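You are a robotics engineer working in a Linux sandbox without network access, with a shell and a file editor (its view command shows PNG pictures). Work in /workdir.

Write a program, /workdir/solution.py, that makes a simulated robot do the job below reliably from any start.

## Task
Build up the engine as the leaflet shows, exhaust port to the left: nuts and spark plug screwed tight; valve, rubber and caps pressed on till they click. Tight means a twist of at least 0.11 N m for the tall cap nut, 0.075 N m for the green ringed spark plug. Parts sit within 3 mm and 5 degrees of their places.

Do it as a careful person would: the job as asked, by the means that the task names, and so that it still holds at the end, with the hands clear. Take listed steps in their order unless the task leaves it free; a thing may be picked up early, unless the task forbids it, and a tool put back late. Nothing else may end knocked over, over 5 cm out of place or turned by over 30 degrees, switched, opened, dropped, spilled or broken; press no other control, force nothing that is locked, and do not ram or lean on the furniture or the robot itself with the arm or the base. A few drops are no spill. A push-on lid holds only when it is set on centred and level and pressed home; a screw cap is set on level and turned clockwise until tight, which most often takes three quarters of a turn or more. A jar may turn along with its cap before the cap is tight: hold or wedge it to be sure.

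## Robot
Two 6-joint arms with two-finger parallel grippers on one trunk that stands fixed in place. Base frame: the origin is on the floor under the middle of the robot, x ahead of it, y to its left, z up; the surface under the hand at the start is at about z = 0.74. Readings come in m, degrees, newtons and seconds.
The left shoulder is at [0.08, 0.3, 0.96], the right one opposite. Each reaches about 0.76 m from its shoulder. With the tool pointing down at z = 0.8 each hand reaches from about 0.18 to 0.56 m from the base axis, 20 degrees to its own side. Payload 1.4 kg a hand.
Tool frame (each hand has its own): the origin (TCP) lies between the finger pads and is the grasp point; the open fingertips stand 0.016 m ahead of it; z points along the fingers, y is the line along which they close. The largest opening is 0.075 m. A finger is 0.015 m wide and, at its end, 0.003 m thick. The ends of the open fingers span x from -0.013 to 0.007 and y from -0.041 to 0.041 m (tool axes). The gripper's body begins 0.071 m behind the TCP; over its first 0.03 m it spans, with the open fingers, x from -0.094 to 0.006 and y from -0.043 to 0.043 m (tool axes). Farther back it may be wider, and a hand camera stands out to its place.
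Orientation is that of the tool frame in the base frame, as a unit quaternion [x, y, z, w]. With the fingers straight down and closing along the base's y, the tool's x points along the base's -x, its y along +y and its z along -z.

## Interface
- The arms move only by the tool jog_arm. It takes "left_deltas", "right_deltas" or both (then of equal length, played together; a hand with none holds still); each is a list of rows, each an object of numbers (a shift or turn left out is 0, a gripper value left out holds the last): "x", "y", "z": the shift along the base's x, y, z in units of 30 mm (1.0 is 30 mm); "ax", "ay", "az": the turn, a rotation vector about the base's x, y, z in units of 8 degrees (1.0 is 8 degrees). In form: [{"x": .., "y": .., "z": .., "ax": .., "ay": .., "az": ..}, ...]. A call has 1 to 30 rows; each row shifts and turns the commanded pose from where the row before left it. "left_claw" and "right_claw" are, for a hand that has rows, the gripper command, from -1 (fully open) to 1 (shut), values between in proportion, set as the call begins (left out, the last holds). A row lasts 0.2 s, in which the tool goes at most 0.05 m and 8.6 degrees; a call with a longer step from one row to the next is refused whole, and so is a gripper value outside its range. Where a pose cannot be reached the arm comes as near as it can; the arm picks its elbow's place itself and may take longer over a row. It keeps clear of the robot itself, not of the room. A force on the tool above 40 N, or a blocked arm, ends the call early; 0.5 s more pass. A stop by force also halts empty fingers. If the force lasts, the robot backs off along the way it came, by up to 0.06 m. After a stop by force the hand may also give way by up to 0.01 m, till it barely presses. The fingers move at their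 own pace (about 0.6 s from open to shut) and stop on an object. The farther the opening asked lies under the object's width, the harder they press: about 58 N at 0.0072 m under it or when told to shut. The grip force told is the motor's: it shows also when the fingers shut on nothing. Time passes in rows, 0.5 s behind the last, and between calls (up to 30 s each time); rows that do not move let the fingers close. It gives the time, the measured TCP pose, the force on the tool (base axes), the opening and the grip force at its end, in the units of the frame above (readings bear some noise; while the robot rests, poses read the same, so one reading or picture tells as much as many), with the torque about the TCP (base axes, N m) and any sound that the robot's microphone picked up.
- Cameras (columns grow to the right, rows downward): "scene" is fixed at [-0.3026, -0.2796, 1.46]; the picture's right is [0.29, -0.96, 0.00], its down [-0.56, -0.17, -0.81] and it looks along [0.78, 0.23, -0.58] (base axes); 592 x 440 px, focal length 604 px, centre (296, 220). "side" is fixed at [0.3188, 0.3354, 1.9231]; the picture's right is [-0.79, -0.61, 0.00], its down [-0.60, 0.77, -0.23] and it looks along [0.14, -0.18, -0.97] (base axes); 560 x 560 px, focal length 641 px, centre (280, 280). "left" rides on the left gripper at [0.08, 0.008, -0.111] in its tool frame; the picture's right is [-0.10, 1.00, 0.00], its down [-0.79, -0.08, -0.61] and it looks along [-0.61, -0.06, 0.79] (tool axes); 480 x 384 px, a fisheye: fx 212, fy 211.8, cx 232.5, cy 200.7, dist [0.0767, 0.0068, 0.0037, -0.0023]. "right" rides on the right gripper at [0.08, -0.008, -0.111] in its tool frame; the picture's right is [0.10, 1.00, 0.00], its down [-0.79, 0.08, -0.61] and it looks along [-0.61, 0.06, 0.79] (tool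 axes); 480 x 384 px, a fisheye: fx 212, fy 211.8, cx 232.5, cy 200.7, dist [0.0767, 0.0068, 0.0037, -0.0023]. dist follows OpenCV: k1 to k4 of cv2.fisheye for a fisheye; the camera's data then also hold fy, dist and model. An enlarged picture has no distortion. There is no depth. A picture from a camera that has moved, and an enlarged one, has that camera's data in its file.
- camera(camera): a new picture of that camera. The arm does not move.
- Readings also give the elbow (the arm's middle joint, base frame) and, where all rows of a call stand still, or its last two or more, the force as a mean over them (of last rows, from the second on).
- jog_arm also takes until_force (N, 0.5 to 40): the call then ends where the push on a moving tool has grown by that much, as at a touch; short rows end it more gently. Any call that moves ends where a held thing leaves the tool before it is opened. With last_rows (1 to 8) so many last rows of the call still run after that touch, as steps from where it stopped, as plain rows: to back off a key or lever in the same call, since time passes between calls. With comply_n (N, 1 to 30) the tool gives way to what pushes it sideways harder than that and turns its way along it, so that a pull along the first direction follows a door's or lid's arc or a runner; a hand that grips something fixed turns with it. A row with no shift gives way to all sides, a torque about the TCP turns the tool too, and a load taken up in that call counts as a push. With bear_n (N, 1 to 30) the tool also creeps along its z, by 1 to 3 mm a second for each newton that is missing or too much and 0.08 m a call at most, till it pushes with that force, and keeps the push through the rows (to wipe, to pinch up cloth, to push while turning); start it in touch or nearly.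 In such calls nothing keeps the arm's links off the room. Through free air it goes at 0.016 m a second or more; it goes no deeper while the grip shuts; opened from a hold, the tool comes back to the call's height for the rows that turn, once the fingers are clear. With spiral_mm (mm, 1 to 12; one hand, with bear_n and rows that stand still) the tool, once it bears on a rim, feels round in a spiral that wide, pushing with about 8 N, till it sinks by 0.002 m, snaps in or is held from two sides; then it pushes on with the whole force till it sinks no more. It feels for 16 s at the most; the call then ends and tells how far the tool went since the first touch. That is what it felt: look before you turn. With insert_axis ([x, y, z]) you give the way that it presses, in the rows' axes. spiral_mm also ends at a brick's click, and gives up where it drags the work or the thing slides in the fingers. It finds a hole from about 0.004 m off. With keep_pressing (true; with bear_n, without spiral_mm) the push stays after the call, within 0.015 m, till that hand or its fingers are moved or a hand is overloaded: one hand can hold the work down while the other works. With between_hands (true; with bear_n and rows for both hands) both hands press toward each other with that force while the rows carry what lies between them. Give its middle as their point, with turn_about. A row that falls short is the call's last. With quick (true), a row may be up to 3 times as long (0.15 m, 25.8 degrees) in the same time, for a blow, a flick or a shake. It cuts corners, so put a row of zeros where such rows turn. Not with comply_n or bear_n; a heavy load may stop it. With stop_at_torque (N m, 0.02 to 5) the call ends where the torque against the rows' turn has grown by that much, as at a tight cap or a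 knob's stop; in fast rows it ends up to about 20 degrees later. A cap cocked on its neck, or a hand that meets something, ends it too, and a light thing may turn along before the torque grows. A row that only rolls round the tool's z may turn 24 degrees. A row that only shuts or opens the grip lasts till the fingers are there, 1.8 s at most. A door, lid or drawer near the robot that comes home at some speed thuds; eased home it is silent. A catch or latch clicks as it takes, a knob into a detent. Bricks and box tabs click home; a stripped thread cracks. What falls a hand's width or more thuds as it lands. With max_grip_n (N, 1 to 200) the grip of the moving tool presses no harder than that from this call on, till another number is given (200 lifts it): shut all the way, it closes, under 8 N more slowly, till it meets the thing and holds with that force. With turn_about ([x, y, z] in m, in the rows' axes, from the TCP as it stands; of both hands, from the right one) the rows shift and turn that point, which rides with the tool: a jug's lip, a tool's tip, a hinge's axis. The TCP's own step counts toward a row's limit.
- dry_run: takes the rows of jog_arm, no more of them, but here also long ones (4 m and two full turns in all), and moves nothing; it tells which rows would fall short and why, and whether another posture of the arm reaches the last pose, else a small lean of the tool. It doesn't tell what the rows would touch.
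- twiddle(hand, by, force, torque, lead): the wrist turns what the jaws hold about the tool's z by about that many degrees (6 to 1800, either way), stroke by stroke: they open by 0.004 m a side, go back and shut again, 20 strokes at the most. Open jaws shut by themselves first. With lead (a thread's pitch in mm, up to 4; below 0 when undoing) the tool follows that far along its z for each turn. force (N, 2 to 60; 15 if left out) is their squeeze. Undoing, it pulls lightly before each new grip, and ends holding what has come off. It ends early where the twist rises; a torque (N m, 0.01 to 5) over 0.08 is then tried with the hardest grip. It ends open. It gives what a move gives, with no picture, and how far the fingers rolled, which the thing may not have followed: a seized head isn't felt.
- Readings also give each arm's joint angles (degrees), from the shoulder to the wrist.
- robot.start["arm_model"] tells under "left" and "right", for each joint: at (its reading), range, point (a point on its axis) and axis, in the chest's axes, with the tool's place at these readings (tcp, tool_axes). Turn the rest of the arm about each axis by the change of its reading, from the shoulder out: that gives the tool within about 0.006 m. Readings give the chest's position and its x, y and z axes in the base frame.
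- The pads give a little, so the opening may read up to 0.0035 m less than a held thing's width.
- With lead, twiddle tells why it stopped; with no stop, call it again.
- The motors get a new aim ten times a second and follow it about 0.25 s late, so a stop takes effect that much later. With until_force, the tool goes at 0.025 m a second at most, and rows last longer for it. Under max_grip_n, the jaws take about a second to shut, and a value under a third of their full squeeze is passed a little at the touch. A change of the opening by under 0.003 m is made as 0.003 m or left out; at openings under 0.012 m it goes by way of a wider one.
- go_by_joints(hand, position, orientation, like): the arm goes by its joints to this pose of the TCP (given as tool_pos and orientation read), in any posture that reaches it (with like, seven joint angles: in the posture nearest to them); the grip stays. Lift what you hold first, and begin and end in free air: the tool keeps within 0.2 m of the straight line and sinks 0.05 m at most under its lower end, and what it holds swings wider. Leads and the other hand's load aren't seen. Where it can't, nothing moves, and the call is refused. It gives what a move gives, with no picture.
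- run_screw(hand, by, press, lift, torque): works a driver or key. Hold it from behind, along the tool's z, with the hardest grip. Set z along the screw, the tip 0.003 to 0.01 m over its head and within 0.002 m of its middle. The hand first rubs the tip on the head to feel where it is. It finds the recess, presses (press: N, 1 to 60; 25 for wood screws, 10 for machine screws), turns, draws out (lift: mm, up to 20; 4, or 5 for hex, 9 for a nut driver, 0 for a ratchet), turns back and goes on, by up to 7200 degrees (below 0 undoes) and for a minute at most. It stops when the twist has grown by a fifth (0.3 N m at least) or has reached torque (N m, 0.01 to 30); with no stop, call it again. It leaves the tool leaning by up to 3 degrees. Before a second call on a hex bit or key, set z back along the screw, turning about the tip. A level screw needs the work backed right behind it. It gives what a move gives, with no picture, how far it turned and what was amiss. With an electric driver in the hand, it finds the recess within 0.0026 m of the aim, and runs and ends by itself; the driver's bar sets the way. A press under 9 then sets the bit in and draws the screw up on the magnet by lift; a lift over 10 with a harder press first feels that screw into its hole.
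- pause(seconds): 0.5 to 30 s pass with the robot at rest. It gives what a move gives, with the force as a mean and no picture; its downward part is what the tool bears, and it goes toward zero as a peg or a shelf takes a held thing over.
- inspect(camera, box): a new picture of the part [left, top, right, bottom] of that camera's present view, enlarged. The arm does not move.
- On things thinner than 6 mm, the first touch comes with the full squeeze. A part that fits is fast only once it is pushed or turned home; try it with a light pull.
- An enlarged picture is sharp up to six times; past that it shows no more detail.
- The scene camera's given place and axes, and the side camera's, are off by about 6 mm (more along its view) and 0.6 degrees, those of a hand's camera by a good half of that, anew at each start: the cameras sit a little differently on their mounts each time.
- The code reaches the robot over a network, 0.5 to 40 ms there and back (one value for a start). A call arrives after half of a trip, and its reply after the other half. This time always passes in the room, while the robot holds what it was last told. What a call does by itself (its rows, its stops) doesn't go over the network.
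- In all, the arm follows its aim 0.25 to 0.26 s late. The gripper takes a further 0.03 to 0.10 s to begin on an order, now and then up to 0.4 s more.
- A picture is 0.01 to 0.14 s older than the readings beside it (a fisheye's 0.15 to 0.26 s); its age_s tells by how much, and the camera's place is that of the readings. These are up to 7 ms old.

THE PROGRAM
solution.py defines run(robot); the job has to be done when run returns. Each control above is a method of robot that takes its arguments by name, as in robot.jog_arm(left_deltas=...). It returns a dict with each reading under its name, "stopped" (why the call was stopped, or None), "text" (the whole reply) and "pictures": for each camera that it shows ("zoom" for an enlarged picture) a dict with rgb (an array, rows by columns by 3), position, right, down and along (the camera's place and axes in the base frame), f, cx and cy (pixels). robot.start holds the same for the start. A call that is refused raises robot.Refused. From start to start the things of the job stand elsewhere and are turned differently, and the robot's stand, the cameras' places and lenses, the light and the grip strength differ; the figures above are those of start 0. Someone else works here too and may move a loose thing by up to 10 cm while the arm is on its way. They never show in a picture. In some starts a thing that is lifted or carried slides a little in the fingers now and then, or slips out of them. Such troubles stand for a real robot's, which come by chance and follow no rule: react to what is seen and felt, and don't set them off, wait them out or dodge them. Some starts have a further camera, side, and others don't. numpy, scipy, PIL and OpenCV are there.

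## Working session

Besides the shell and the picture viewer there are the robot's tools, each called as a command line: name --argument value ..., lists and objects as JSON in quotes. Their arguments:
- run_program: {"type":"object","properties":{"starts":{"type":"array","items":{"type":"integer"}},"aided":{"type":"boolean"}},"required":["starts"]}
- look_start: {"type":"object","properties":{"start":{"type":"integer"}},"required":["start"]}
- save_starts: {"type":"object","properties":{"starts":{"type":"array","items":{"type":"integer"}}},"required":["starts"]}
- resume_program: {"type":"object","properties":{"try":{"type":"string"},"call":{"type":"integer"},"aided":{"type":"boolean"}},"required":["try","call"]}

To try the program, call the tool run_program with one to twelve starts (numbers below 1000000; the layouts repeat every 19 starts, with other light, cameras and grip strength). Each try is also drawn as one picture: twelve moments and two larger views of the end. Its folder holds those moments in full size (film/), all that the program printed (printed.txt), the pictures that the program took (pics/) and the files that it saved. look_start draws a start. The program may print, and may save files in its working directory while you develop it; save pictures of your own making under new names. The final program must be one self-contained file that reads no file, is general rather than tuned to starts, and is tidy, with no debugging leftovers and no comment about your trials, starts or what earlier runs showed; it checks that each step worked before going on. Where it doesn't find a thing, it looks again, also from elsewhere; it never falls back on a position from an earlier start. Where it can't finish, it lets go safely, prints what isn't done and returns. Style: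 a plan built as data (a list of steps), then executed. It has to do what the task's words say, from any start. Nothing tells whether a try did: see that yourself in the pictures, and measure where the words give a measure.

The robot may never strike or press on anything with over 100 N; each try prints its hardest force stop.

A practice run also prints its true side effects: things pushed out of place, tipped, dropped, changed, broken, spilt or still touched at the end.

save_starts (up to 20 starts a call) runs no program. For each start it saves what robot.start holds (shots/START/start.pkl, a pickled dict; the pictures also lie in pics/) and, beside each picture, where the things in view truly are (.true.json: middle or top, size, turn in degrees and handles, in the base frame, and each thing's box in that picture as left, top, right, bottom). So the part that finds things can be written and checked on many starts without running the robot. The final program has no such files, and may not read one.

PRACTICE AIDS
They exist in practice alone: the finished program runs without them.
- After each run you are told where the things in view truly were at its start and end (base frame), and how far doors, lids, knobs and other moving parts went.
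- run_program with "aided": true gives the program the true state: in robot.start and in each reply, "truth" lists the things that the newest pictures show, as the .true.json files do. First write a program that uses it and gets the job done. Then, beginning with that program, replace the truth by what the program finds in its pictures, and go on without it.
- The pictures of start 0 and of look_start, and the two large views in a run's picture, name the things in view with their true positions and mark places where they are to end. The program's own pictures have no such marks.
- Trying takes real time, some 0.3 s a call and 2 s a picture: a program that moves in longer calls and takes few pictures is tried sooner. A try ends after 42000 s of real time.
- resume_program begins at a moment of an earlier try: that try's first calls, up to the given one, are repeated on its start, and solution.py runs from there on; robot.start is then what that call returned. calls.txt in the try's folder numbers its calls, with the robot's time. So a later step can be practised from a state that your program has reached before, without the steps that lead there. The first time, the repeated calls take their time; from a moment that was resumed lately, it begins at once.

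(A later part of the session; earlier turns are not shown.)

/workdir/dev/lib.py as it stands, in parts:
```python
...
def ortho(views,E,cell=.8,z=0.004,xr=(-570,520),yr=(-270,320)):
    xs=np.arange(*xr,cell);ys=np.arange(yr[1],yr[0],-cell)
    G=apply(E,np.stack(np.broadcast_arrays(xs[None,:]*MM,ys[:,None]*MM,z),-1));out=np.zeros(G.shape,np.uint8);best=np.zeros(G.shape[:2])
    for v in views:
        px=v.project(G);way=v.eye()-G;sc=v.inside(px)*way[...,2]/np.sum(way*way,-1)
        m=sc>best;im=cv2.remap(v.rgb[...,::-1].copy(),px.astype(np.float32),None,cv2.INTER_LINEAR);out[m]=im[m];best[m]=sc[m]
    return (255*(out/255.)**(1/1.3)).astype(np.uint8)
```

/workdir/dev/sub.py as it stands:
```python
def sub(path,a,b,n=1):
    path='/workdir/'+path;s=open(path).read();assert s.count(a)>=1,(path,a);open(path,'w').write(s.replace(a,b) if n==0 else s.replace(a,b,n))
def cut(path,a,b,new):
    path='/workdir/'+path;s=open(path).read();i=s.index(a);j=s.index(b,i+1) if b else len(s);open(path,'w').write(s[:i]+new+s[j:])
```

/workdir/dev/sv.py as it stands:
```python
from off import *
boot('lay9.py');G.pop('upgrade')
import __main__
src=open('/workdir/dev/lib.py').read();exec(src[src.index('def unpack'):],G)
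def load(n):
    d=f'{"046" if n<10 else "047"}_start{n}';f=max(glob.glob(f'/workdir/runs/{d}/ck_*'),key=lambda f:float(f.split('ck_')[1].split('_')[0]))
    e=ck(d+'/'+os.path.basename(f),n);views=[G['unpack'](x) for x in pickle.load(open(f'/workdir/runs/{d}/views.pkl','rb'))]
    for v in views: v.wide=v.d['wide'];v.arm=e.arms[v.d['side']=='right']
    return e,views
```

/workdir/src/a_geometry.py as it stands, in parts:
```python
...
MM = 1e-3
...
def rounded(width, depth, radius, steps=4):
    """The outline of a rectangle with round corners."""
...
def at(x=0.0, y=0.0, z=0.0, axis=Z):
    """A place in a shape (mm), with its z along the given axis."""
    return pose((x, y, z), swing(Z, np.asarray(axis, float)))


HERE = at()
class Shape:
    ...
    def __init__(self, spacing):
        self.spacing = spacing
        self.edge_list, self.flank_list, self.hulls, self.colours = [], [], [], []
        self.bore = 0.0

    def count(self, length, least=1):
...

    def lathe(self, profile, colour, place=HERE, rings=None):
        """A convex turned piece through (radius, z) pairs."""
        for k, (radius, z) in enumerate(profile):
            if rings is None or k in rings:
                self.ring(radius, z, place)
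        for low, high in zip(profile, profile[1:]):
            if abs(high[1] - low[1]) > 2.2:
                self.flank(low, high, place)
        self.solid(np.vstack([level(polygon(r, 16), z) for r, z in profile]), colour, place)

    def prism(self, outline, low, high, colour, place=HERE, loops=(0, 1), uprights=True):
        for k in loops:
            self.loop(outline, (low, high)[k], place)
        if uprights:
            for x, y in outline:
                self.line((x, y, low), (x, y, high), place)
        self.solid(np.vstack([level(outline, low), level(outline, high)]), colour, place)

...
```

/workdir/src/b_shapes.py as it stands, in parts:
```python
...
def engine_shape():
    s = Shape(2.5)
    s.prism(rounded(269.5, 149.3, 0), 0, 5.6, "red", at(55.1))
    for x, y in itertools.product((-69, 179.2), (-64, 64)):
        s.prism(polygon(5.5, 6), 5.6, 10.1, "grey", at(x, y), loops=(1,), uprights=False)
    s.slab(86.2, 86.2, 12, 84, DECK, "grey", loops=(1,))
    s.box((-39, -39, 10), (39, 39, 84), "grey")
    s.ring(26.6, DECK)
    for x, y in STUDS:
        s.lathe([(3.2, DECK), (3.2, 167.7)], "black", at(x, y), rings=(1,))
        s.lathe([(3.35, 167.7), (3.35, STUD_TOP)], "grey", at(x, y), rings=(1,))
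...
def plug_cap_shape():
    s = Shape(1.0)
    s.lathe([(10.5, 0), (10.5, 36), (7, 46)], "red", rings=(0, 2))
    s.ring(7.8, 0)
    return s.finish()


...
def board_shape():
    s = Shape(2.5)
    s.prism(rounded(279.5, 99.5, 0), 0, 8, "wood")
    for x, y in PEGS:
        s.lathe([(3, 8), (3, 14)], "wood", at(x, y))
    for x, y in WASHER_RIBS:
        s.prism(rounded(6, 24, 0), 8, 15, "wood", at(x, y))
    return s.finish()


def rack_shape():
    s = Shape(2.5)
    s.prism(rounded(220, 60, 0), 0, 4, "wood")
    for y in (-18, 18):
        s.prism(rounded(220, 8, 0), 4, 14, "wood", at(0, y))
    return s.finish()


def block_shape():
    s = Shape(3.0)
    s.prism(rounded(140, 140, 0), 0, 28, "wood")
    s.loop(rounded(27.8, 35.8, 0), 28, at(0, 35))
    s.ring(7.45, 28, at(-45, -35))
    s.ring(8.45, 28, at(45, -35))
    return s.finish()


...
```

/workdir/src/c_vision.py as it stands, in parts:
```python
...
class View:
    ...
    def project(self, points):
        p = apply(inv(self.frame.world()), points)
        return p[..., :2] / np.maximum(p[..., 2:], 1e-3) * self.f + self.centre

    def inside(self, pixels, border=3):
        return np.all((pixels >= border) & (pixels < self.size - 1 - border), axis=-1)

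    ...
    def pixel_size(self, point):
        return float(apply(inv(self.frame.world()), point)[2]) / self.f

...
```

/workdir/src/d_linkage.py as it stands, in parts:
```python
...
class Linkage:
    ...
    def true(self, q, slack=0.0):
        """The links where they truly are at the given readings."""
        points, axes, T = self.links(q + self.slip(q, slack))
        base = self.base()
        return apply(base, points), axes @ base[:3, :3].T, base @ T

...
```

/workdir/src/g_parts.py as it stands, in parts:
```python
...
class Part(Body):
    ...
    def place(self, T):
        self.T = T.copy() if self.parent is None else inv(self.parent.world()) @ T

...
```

View /tmp/a.png

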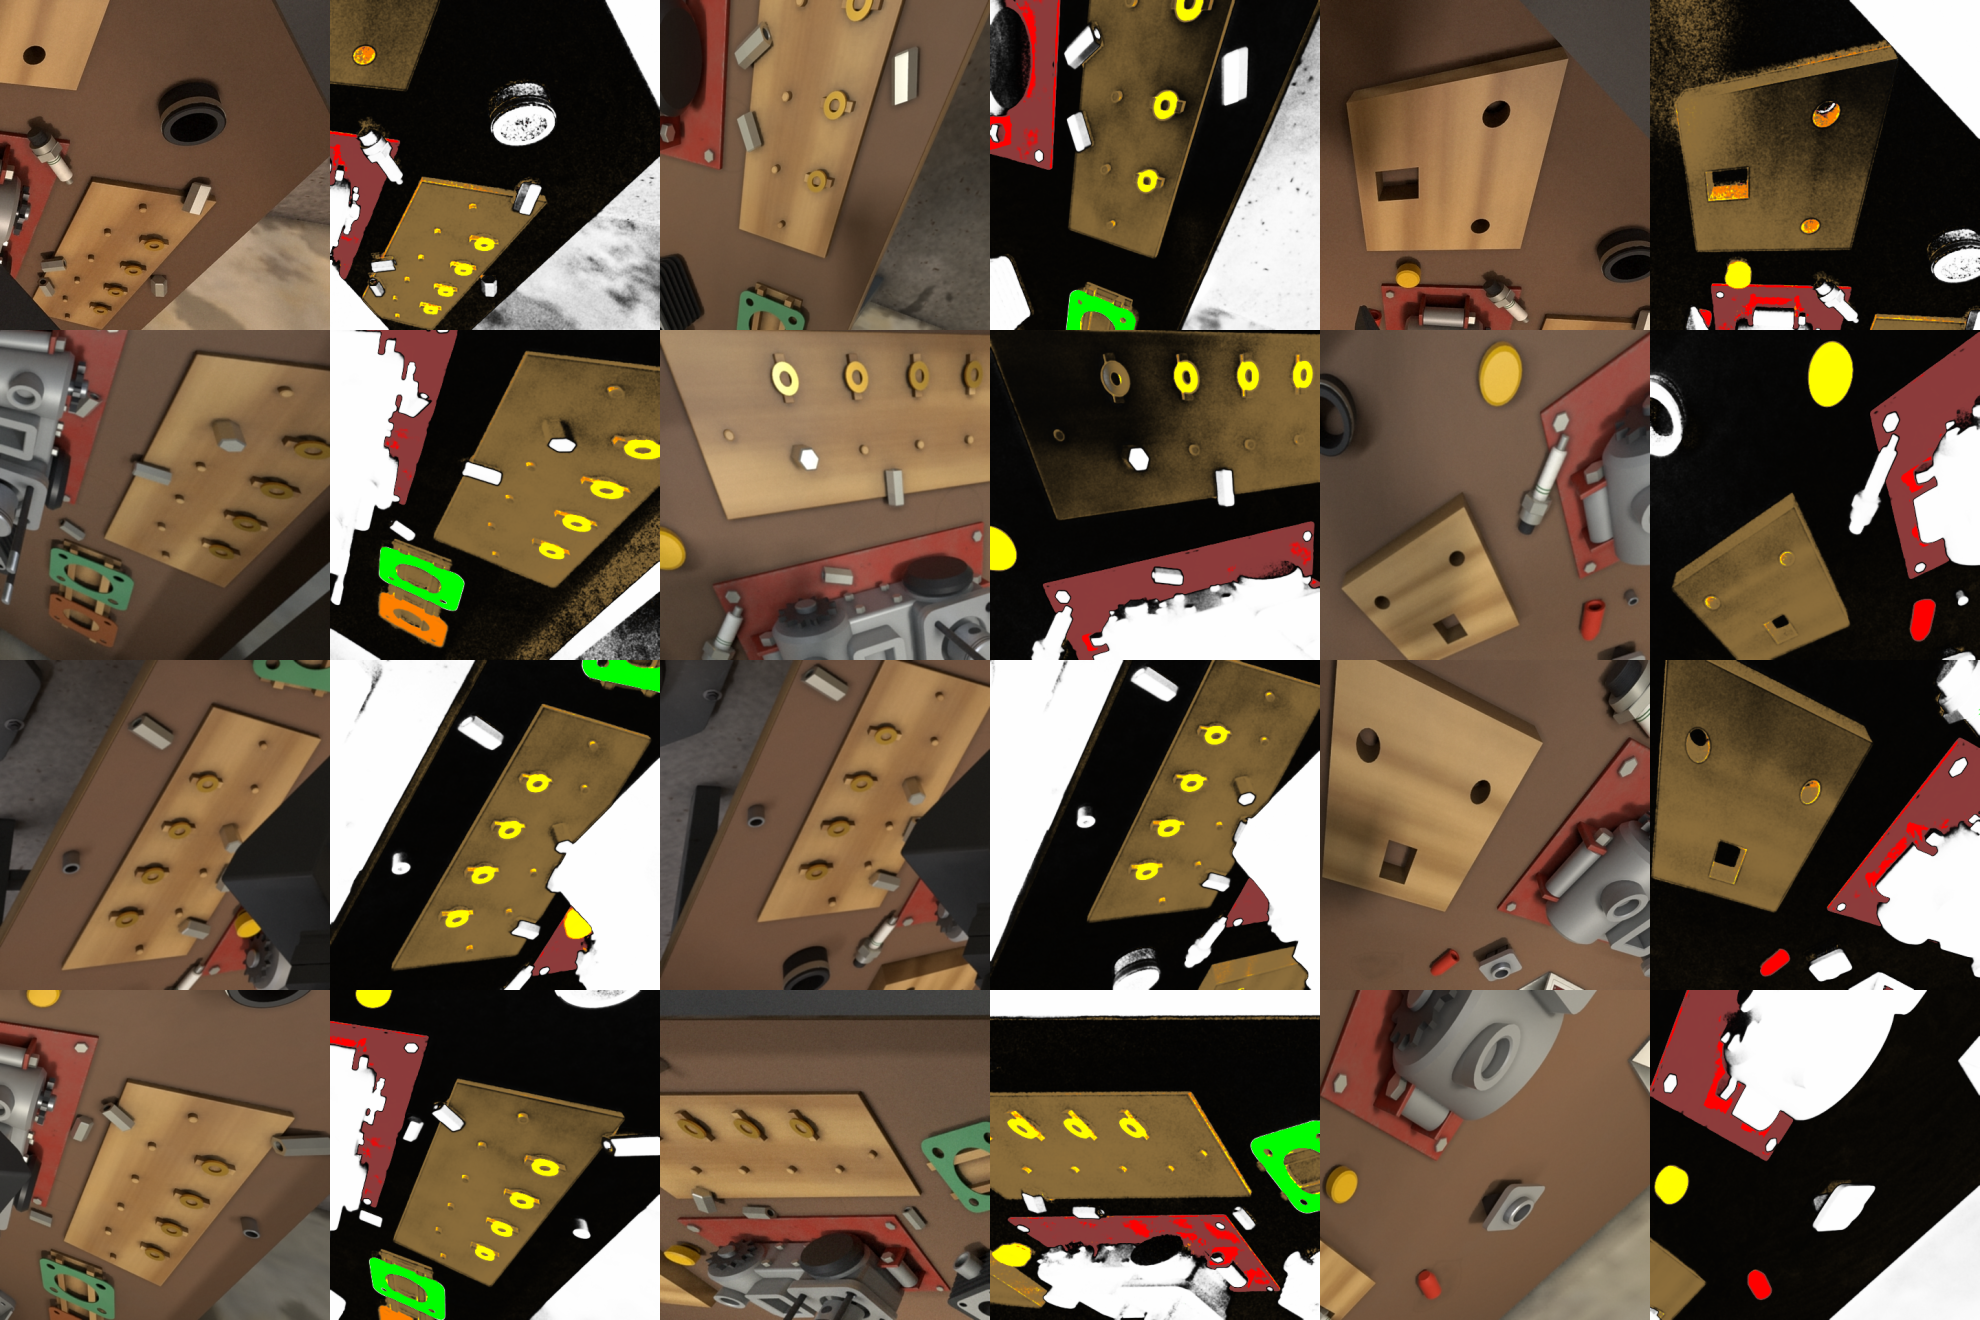

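```bash
cd /workdir; mkdir -p bak; cp -r src bak/src_0345; cd dev; python3 - <<'E'
from sub import *
sub('src/a_geometry.py','        self.bore = 0.0\n','        self.bore, self.floors = 0.0, []\n')
sub('src/a_geometry.py','''    def lathe(self, profile''','''    def floor(self, width, depth, top, place=HERE):
        """A level patch on which other things may rest; a later one goes before an earlier one."""
        self.floors.append(np.array([*place[:2, 3], width / 2, depth / 2, top]) * MM)

    def plank(self, width, depth, low, high, colour, place=HERE):
        self.prism(rounded(width, depth, 0), low, high, colour, place)
        self.floor(width, depth, high, place)

    def lathe(self, profile''')
B='src/b_shapes.py'
sub(B,'s.prism(rounded(269.5, 149.3, 0), 0, 5.6, "red", at(55.1))','s.plank(269.5, 149.3, 0, 5.6, "red", at(55.1))')
sub(B,'s.prism(rounded(279.5, 99.5, 0), 0, 8, "wood")','s.plank(279.5, 99.5, 0, 8, "wood")')
sub(B,'s.prism(rounded(6, 24, 0), 8, 15, "wood", at(x, y))','s.plank(6, 24, 8, 15, "wood", at(x, y))')
sub(B,'s.prism(rounded(220, 60, 0), 0, 4, "wood")','s.plank(220, 60, 0, 4, "wood")')
sub(B,'s.prism(rounded(220, 8, 0), 4, 14, "wood", at(0, y))','s.plank(220, 8, 4, 14, "wood", at(0, y))')
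sub(B,'s.prism(rounded(140, 140, 0), 0, 28, "wood")','s.plank(140, 140, 0, 28, "wood")')
sub(B,'''    s.lathe([(10.5, 0), (10.5, 36), (7, 46)], "red"''','''    s.lathe([(10.5, 0), (10.5, 36), (7, 46)], "scarlet"''')
E
python3 - <<'E'
import json,glob,collections
for n in range(19):
    seen={}
    for k in (n,n+19):
      for f in glob.glob(f'/workdir/shots/{k}/pics/*.true.json'):
        for t in json.load(open(f))['things']: seen[(t['name'],tuple(round(x,2) for x in t['centre']))]=t
    print(n,' '.join(f"{t['name'].split()[-1][:3]}:{t['tilt']}/{(t['centre'][2]-.74)*1000:.0f}" for t in seen.values() if t['name'].split()[-1] in('nut','plug','cap','dowel','valve','rubber')))
E
```

```text
0 dow:0/8 dow:0/8 nut:90/14 nut:90/7 nut:90/14 nut:127/12 plu:89/17 cap:90/10
1 dow:0/8 dow:0/8 nut:90/7 nut:90/14 nut:90/13 nut:0/21 plu:87/11 cap:90/10
2 dow:0/8 dow:0/8 nut:90/7 nut:115/11 nut:90/7 nut:90/7 plu:90/10 cap:90/10
3 dow:0/8 dow:0/8 nut:90/14 nut:90/7 nut:0/21 nut:90/7 plu:90/16 cap:90/10
4 dow:0/8 dow:0/8 nut:90/7 nut:0/21 nut:90/14 nut:90/14 plu:90/10 cap:90/10
5 dow:0/8 dow:0/8 nut:90/14 nut:90/7 nut:90/7 nut:90/14 plu:90/10 cap:90/10
6 nut:0/21 nut:0/21 nut:0/21 nut:90/7 plu:90/10 cap:90/10 val:0/22 rub:0/15 dow:0/14
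7 dow:0/16 dow:0/8 nut:90/7 nut:90/7 nut:90/14 nut:90/7 plu:90/10 cap:90/10
8 dow:0/8 dow:0/8 nut:90/14 nut:90/14 nut:90/6 nut:90/6 plu:98/9 cap:90/10
9 dow:0/8 dow:0/8 nut:115/12 nut:90/7 nut:0/21 nut:90/7 plu:90/10 cap:90/10
10 dow:0/8 dow:0/14 nut:90/7 nut:90/7 nut:90/14 nut:113/11 plu:90/16 cap:88/10
11 dow:0/8 dow:0/16 nut:90/14 nut:90/7 nut:90/14 nut:90/7 plu:0/51 cap:90/10
12 dow:0/8 dow:0/8 nut:75/10 nut:90/7 nut:0/21 nut:90/7 plu:90/10 cap:90/10
13 dow:0/8 dow:0/8 nut:90/7 nut:90/7 nut:90/14 nut:112/11 plu:38/31 cap:90/10
14 dow:0/8 dow:0/8 nut:90/13 nut:90/6 nut:75/10 nut:90/14 plu:98/9 cap:90/10
15 dow:0/8 dow:0/16 nut:90/7 nut:90/14 nut:0/21 nut:90/7 plu:90/10 cap:90/10
16 dow:0/14 dow:0/8 nut:90/7 nut:90/6 nut:90/14 nut:90/14 plu:106/13 cap:90/10
17 dow:0/8 dow:0/8 nut:90/7 nut:72/11 nut:90/7 nut:90/12 plu:98/9 cap:90/10
18 dow:0/16 dow:0/8 nut:90/14 nut:90/7 nut:90/7 nut:90/13 plu:98/9 cap:88/10 val:0/22
```

```bash
cd /workdir/dev; cat > t27.py <<'E'
from sv import *
ims=[]
for n,c in ((1,(165,230)),(2,(260,30)),(16,None),(13,(360,40)),(11,(285,30))):
    e,V=load(n)
    if c is None:
        cv2.imwrite('/tmp/b.png',ortho([v for v in V if not v.wide],e.engine.T,cell=1.1));continue
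    p=e.place(*c,20);row=[]
    for v in sorted([v for v in V if v.inside(v.project(p),40)],key=lambda v:v.pixel_size(p))[:4]:
        u=v.project(p);r=.06/v.pixel_size(p);s=300/(2*r);row.append(cv2.warpAffine(v.rgb[...,::-1].copy(),np.array([[s,0,150-s*u[0]],[0,s,150-s*u[1]]]),(300,300),flags=cv2.INTER_CUBIC))
    ims.append(np.hstack(row+[0*row[0]]*(4-len(row))))
a=np.vstack(ims);b=cv2.imread('/tmp/b.png');b=cv2.copyMakeBorder(b,0,a.shape[0]-b.shape[0],0,0,0)
cv2.imwrite('/tmp/a.png',np.hstack([a,b]))
E
python3 t27.py
```

```text
(no output)
```

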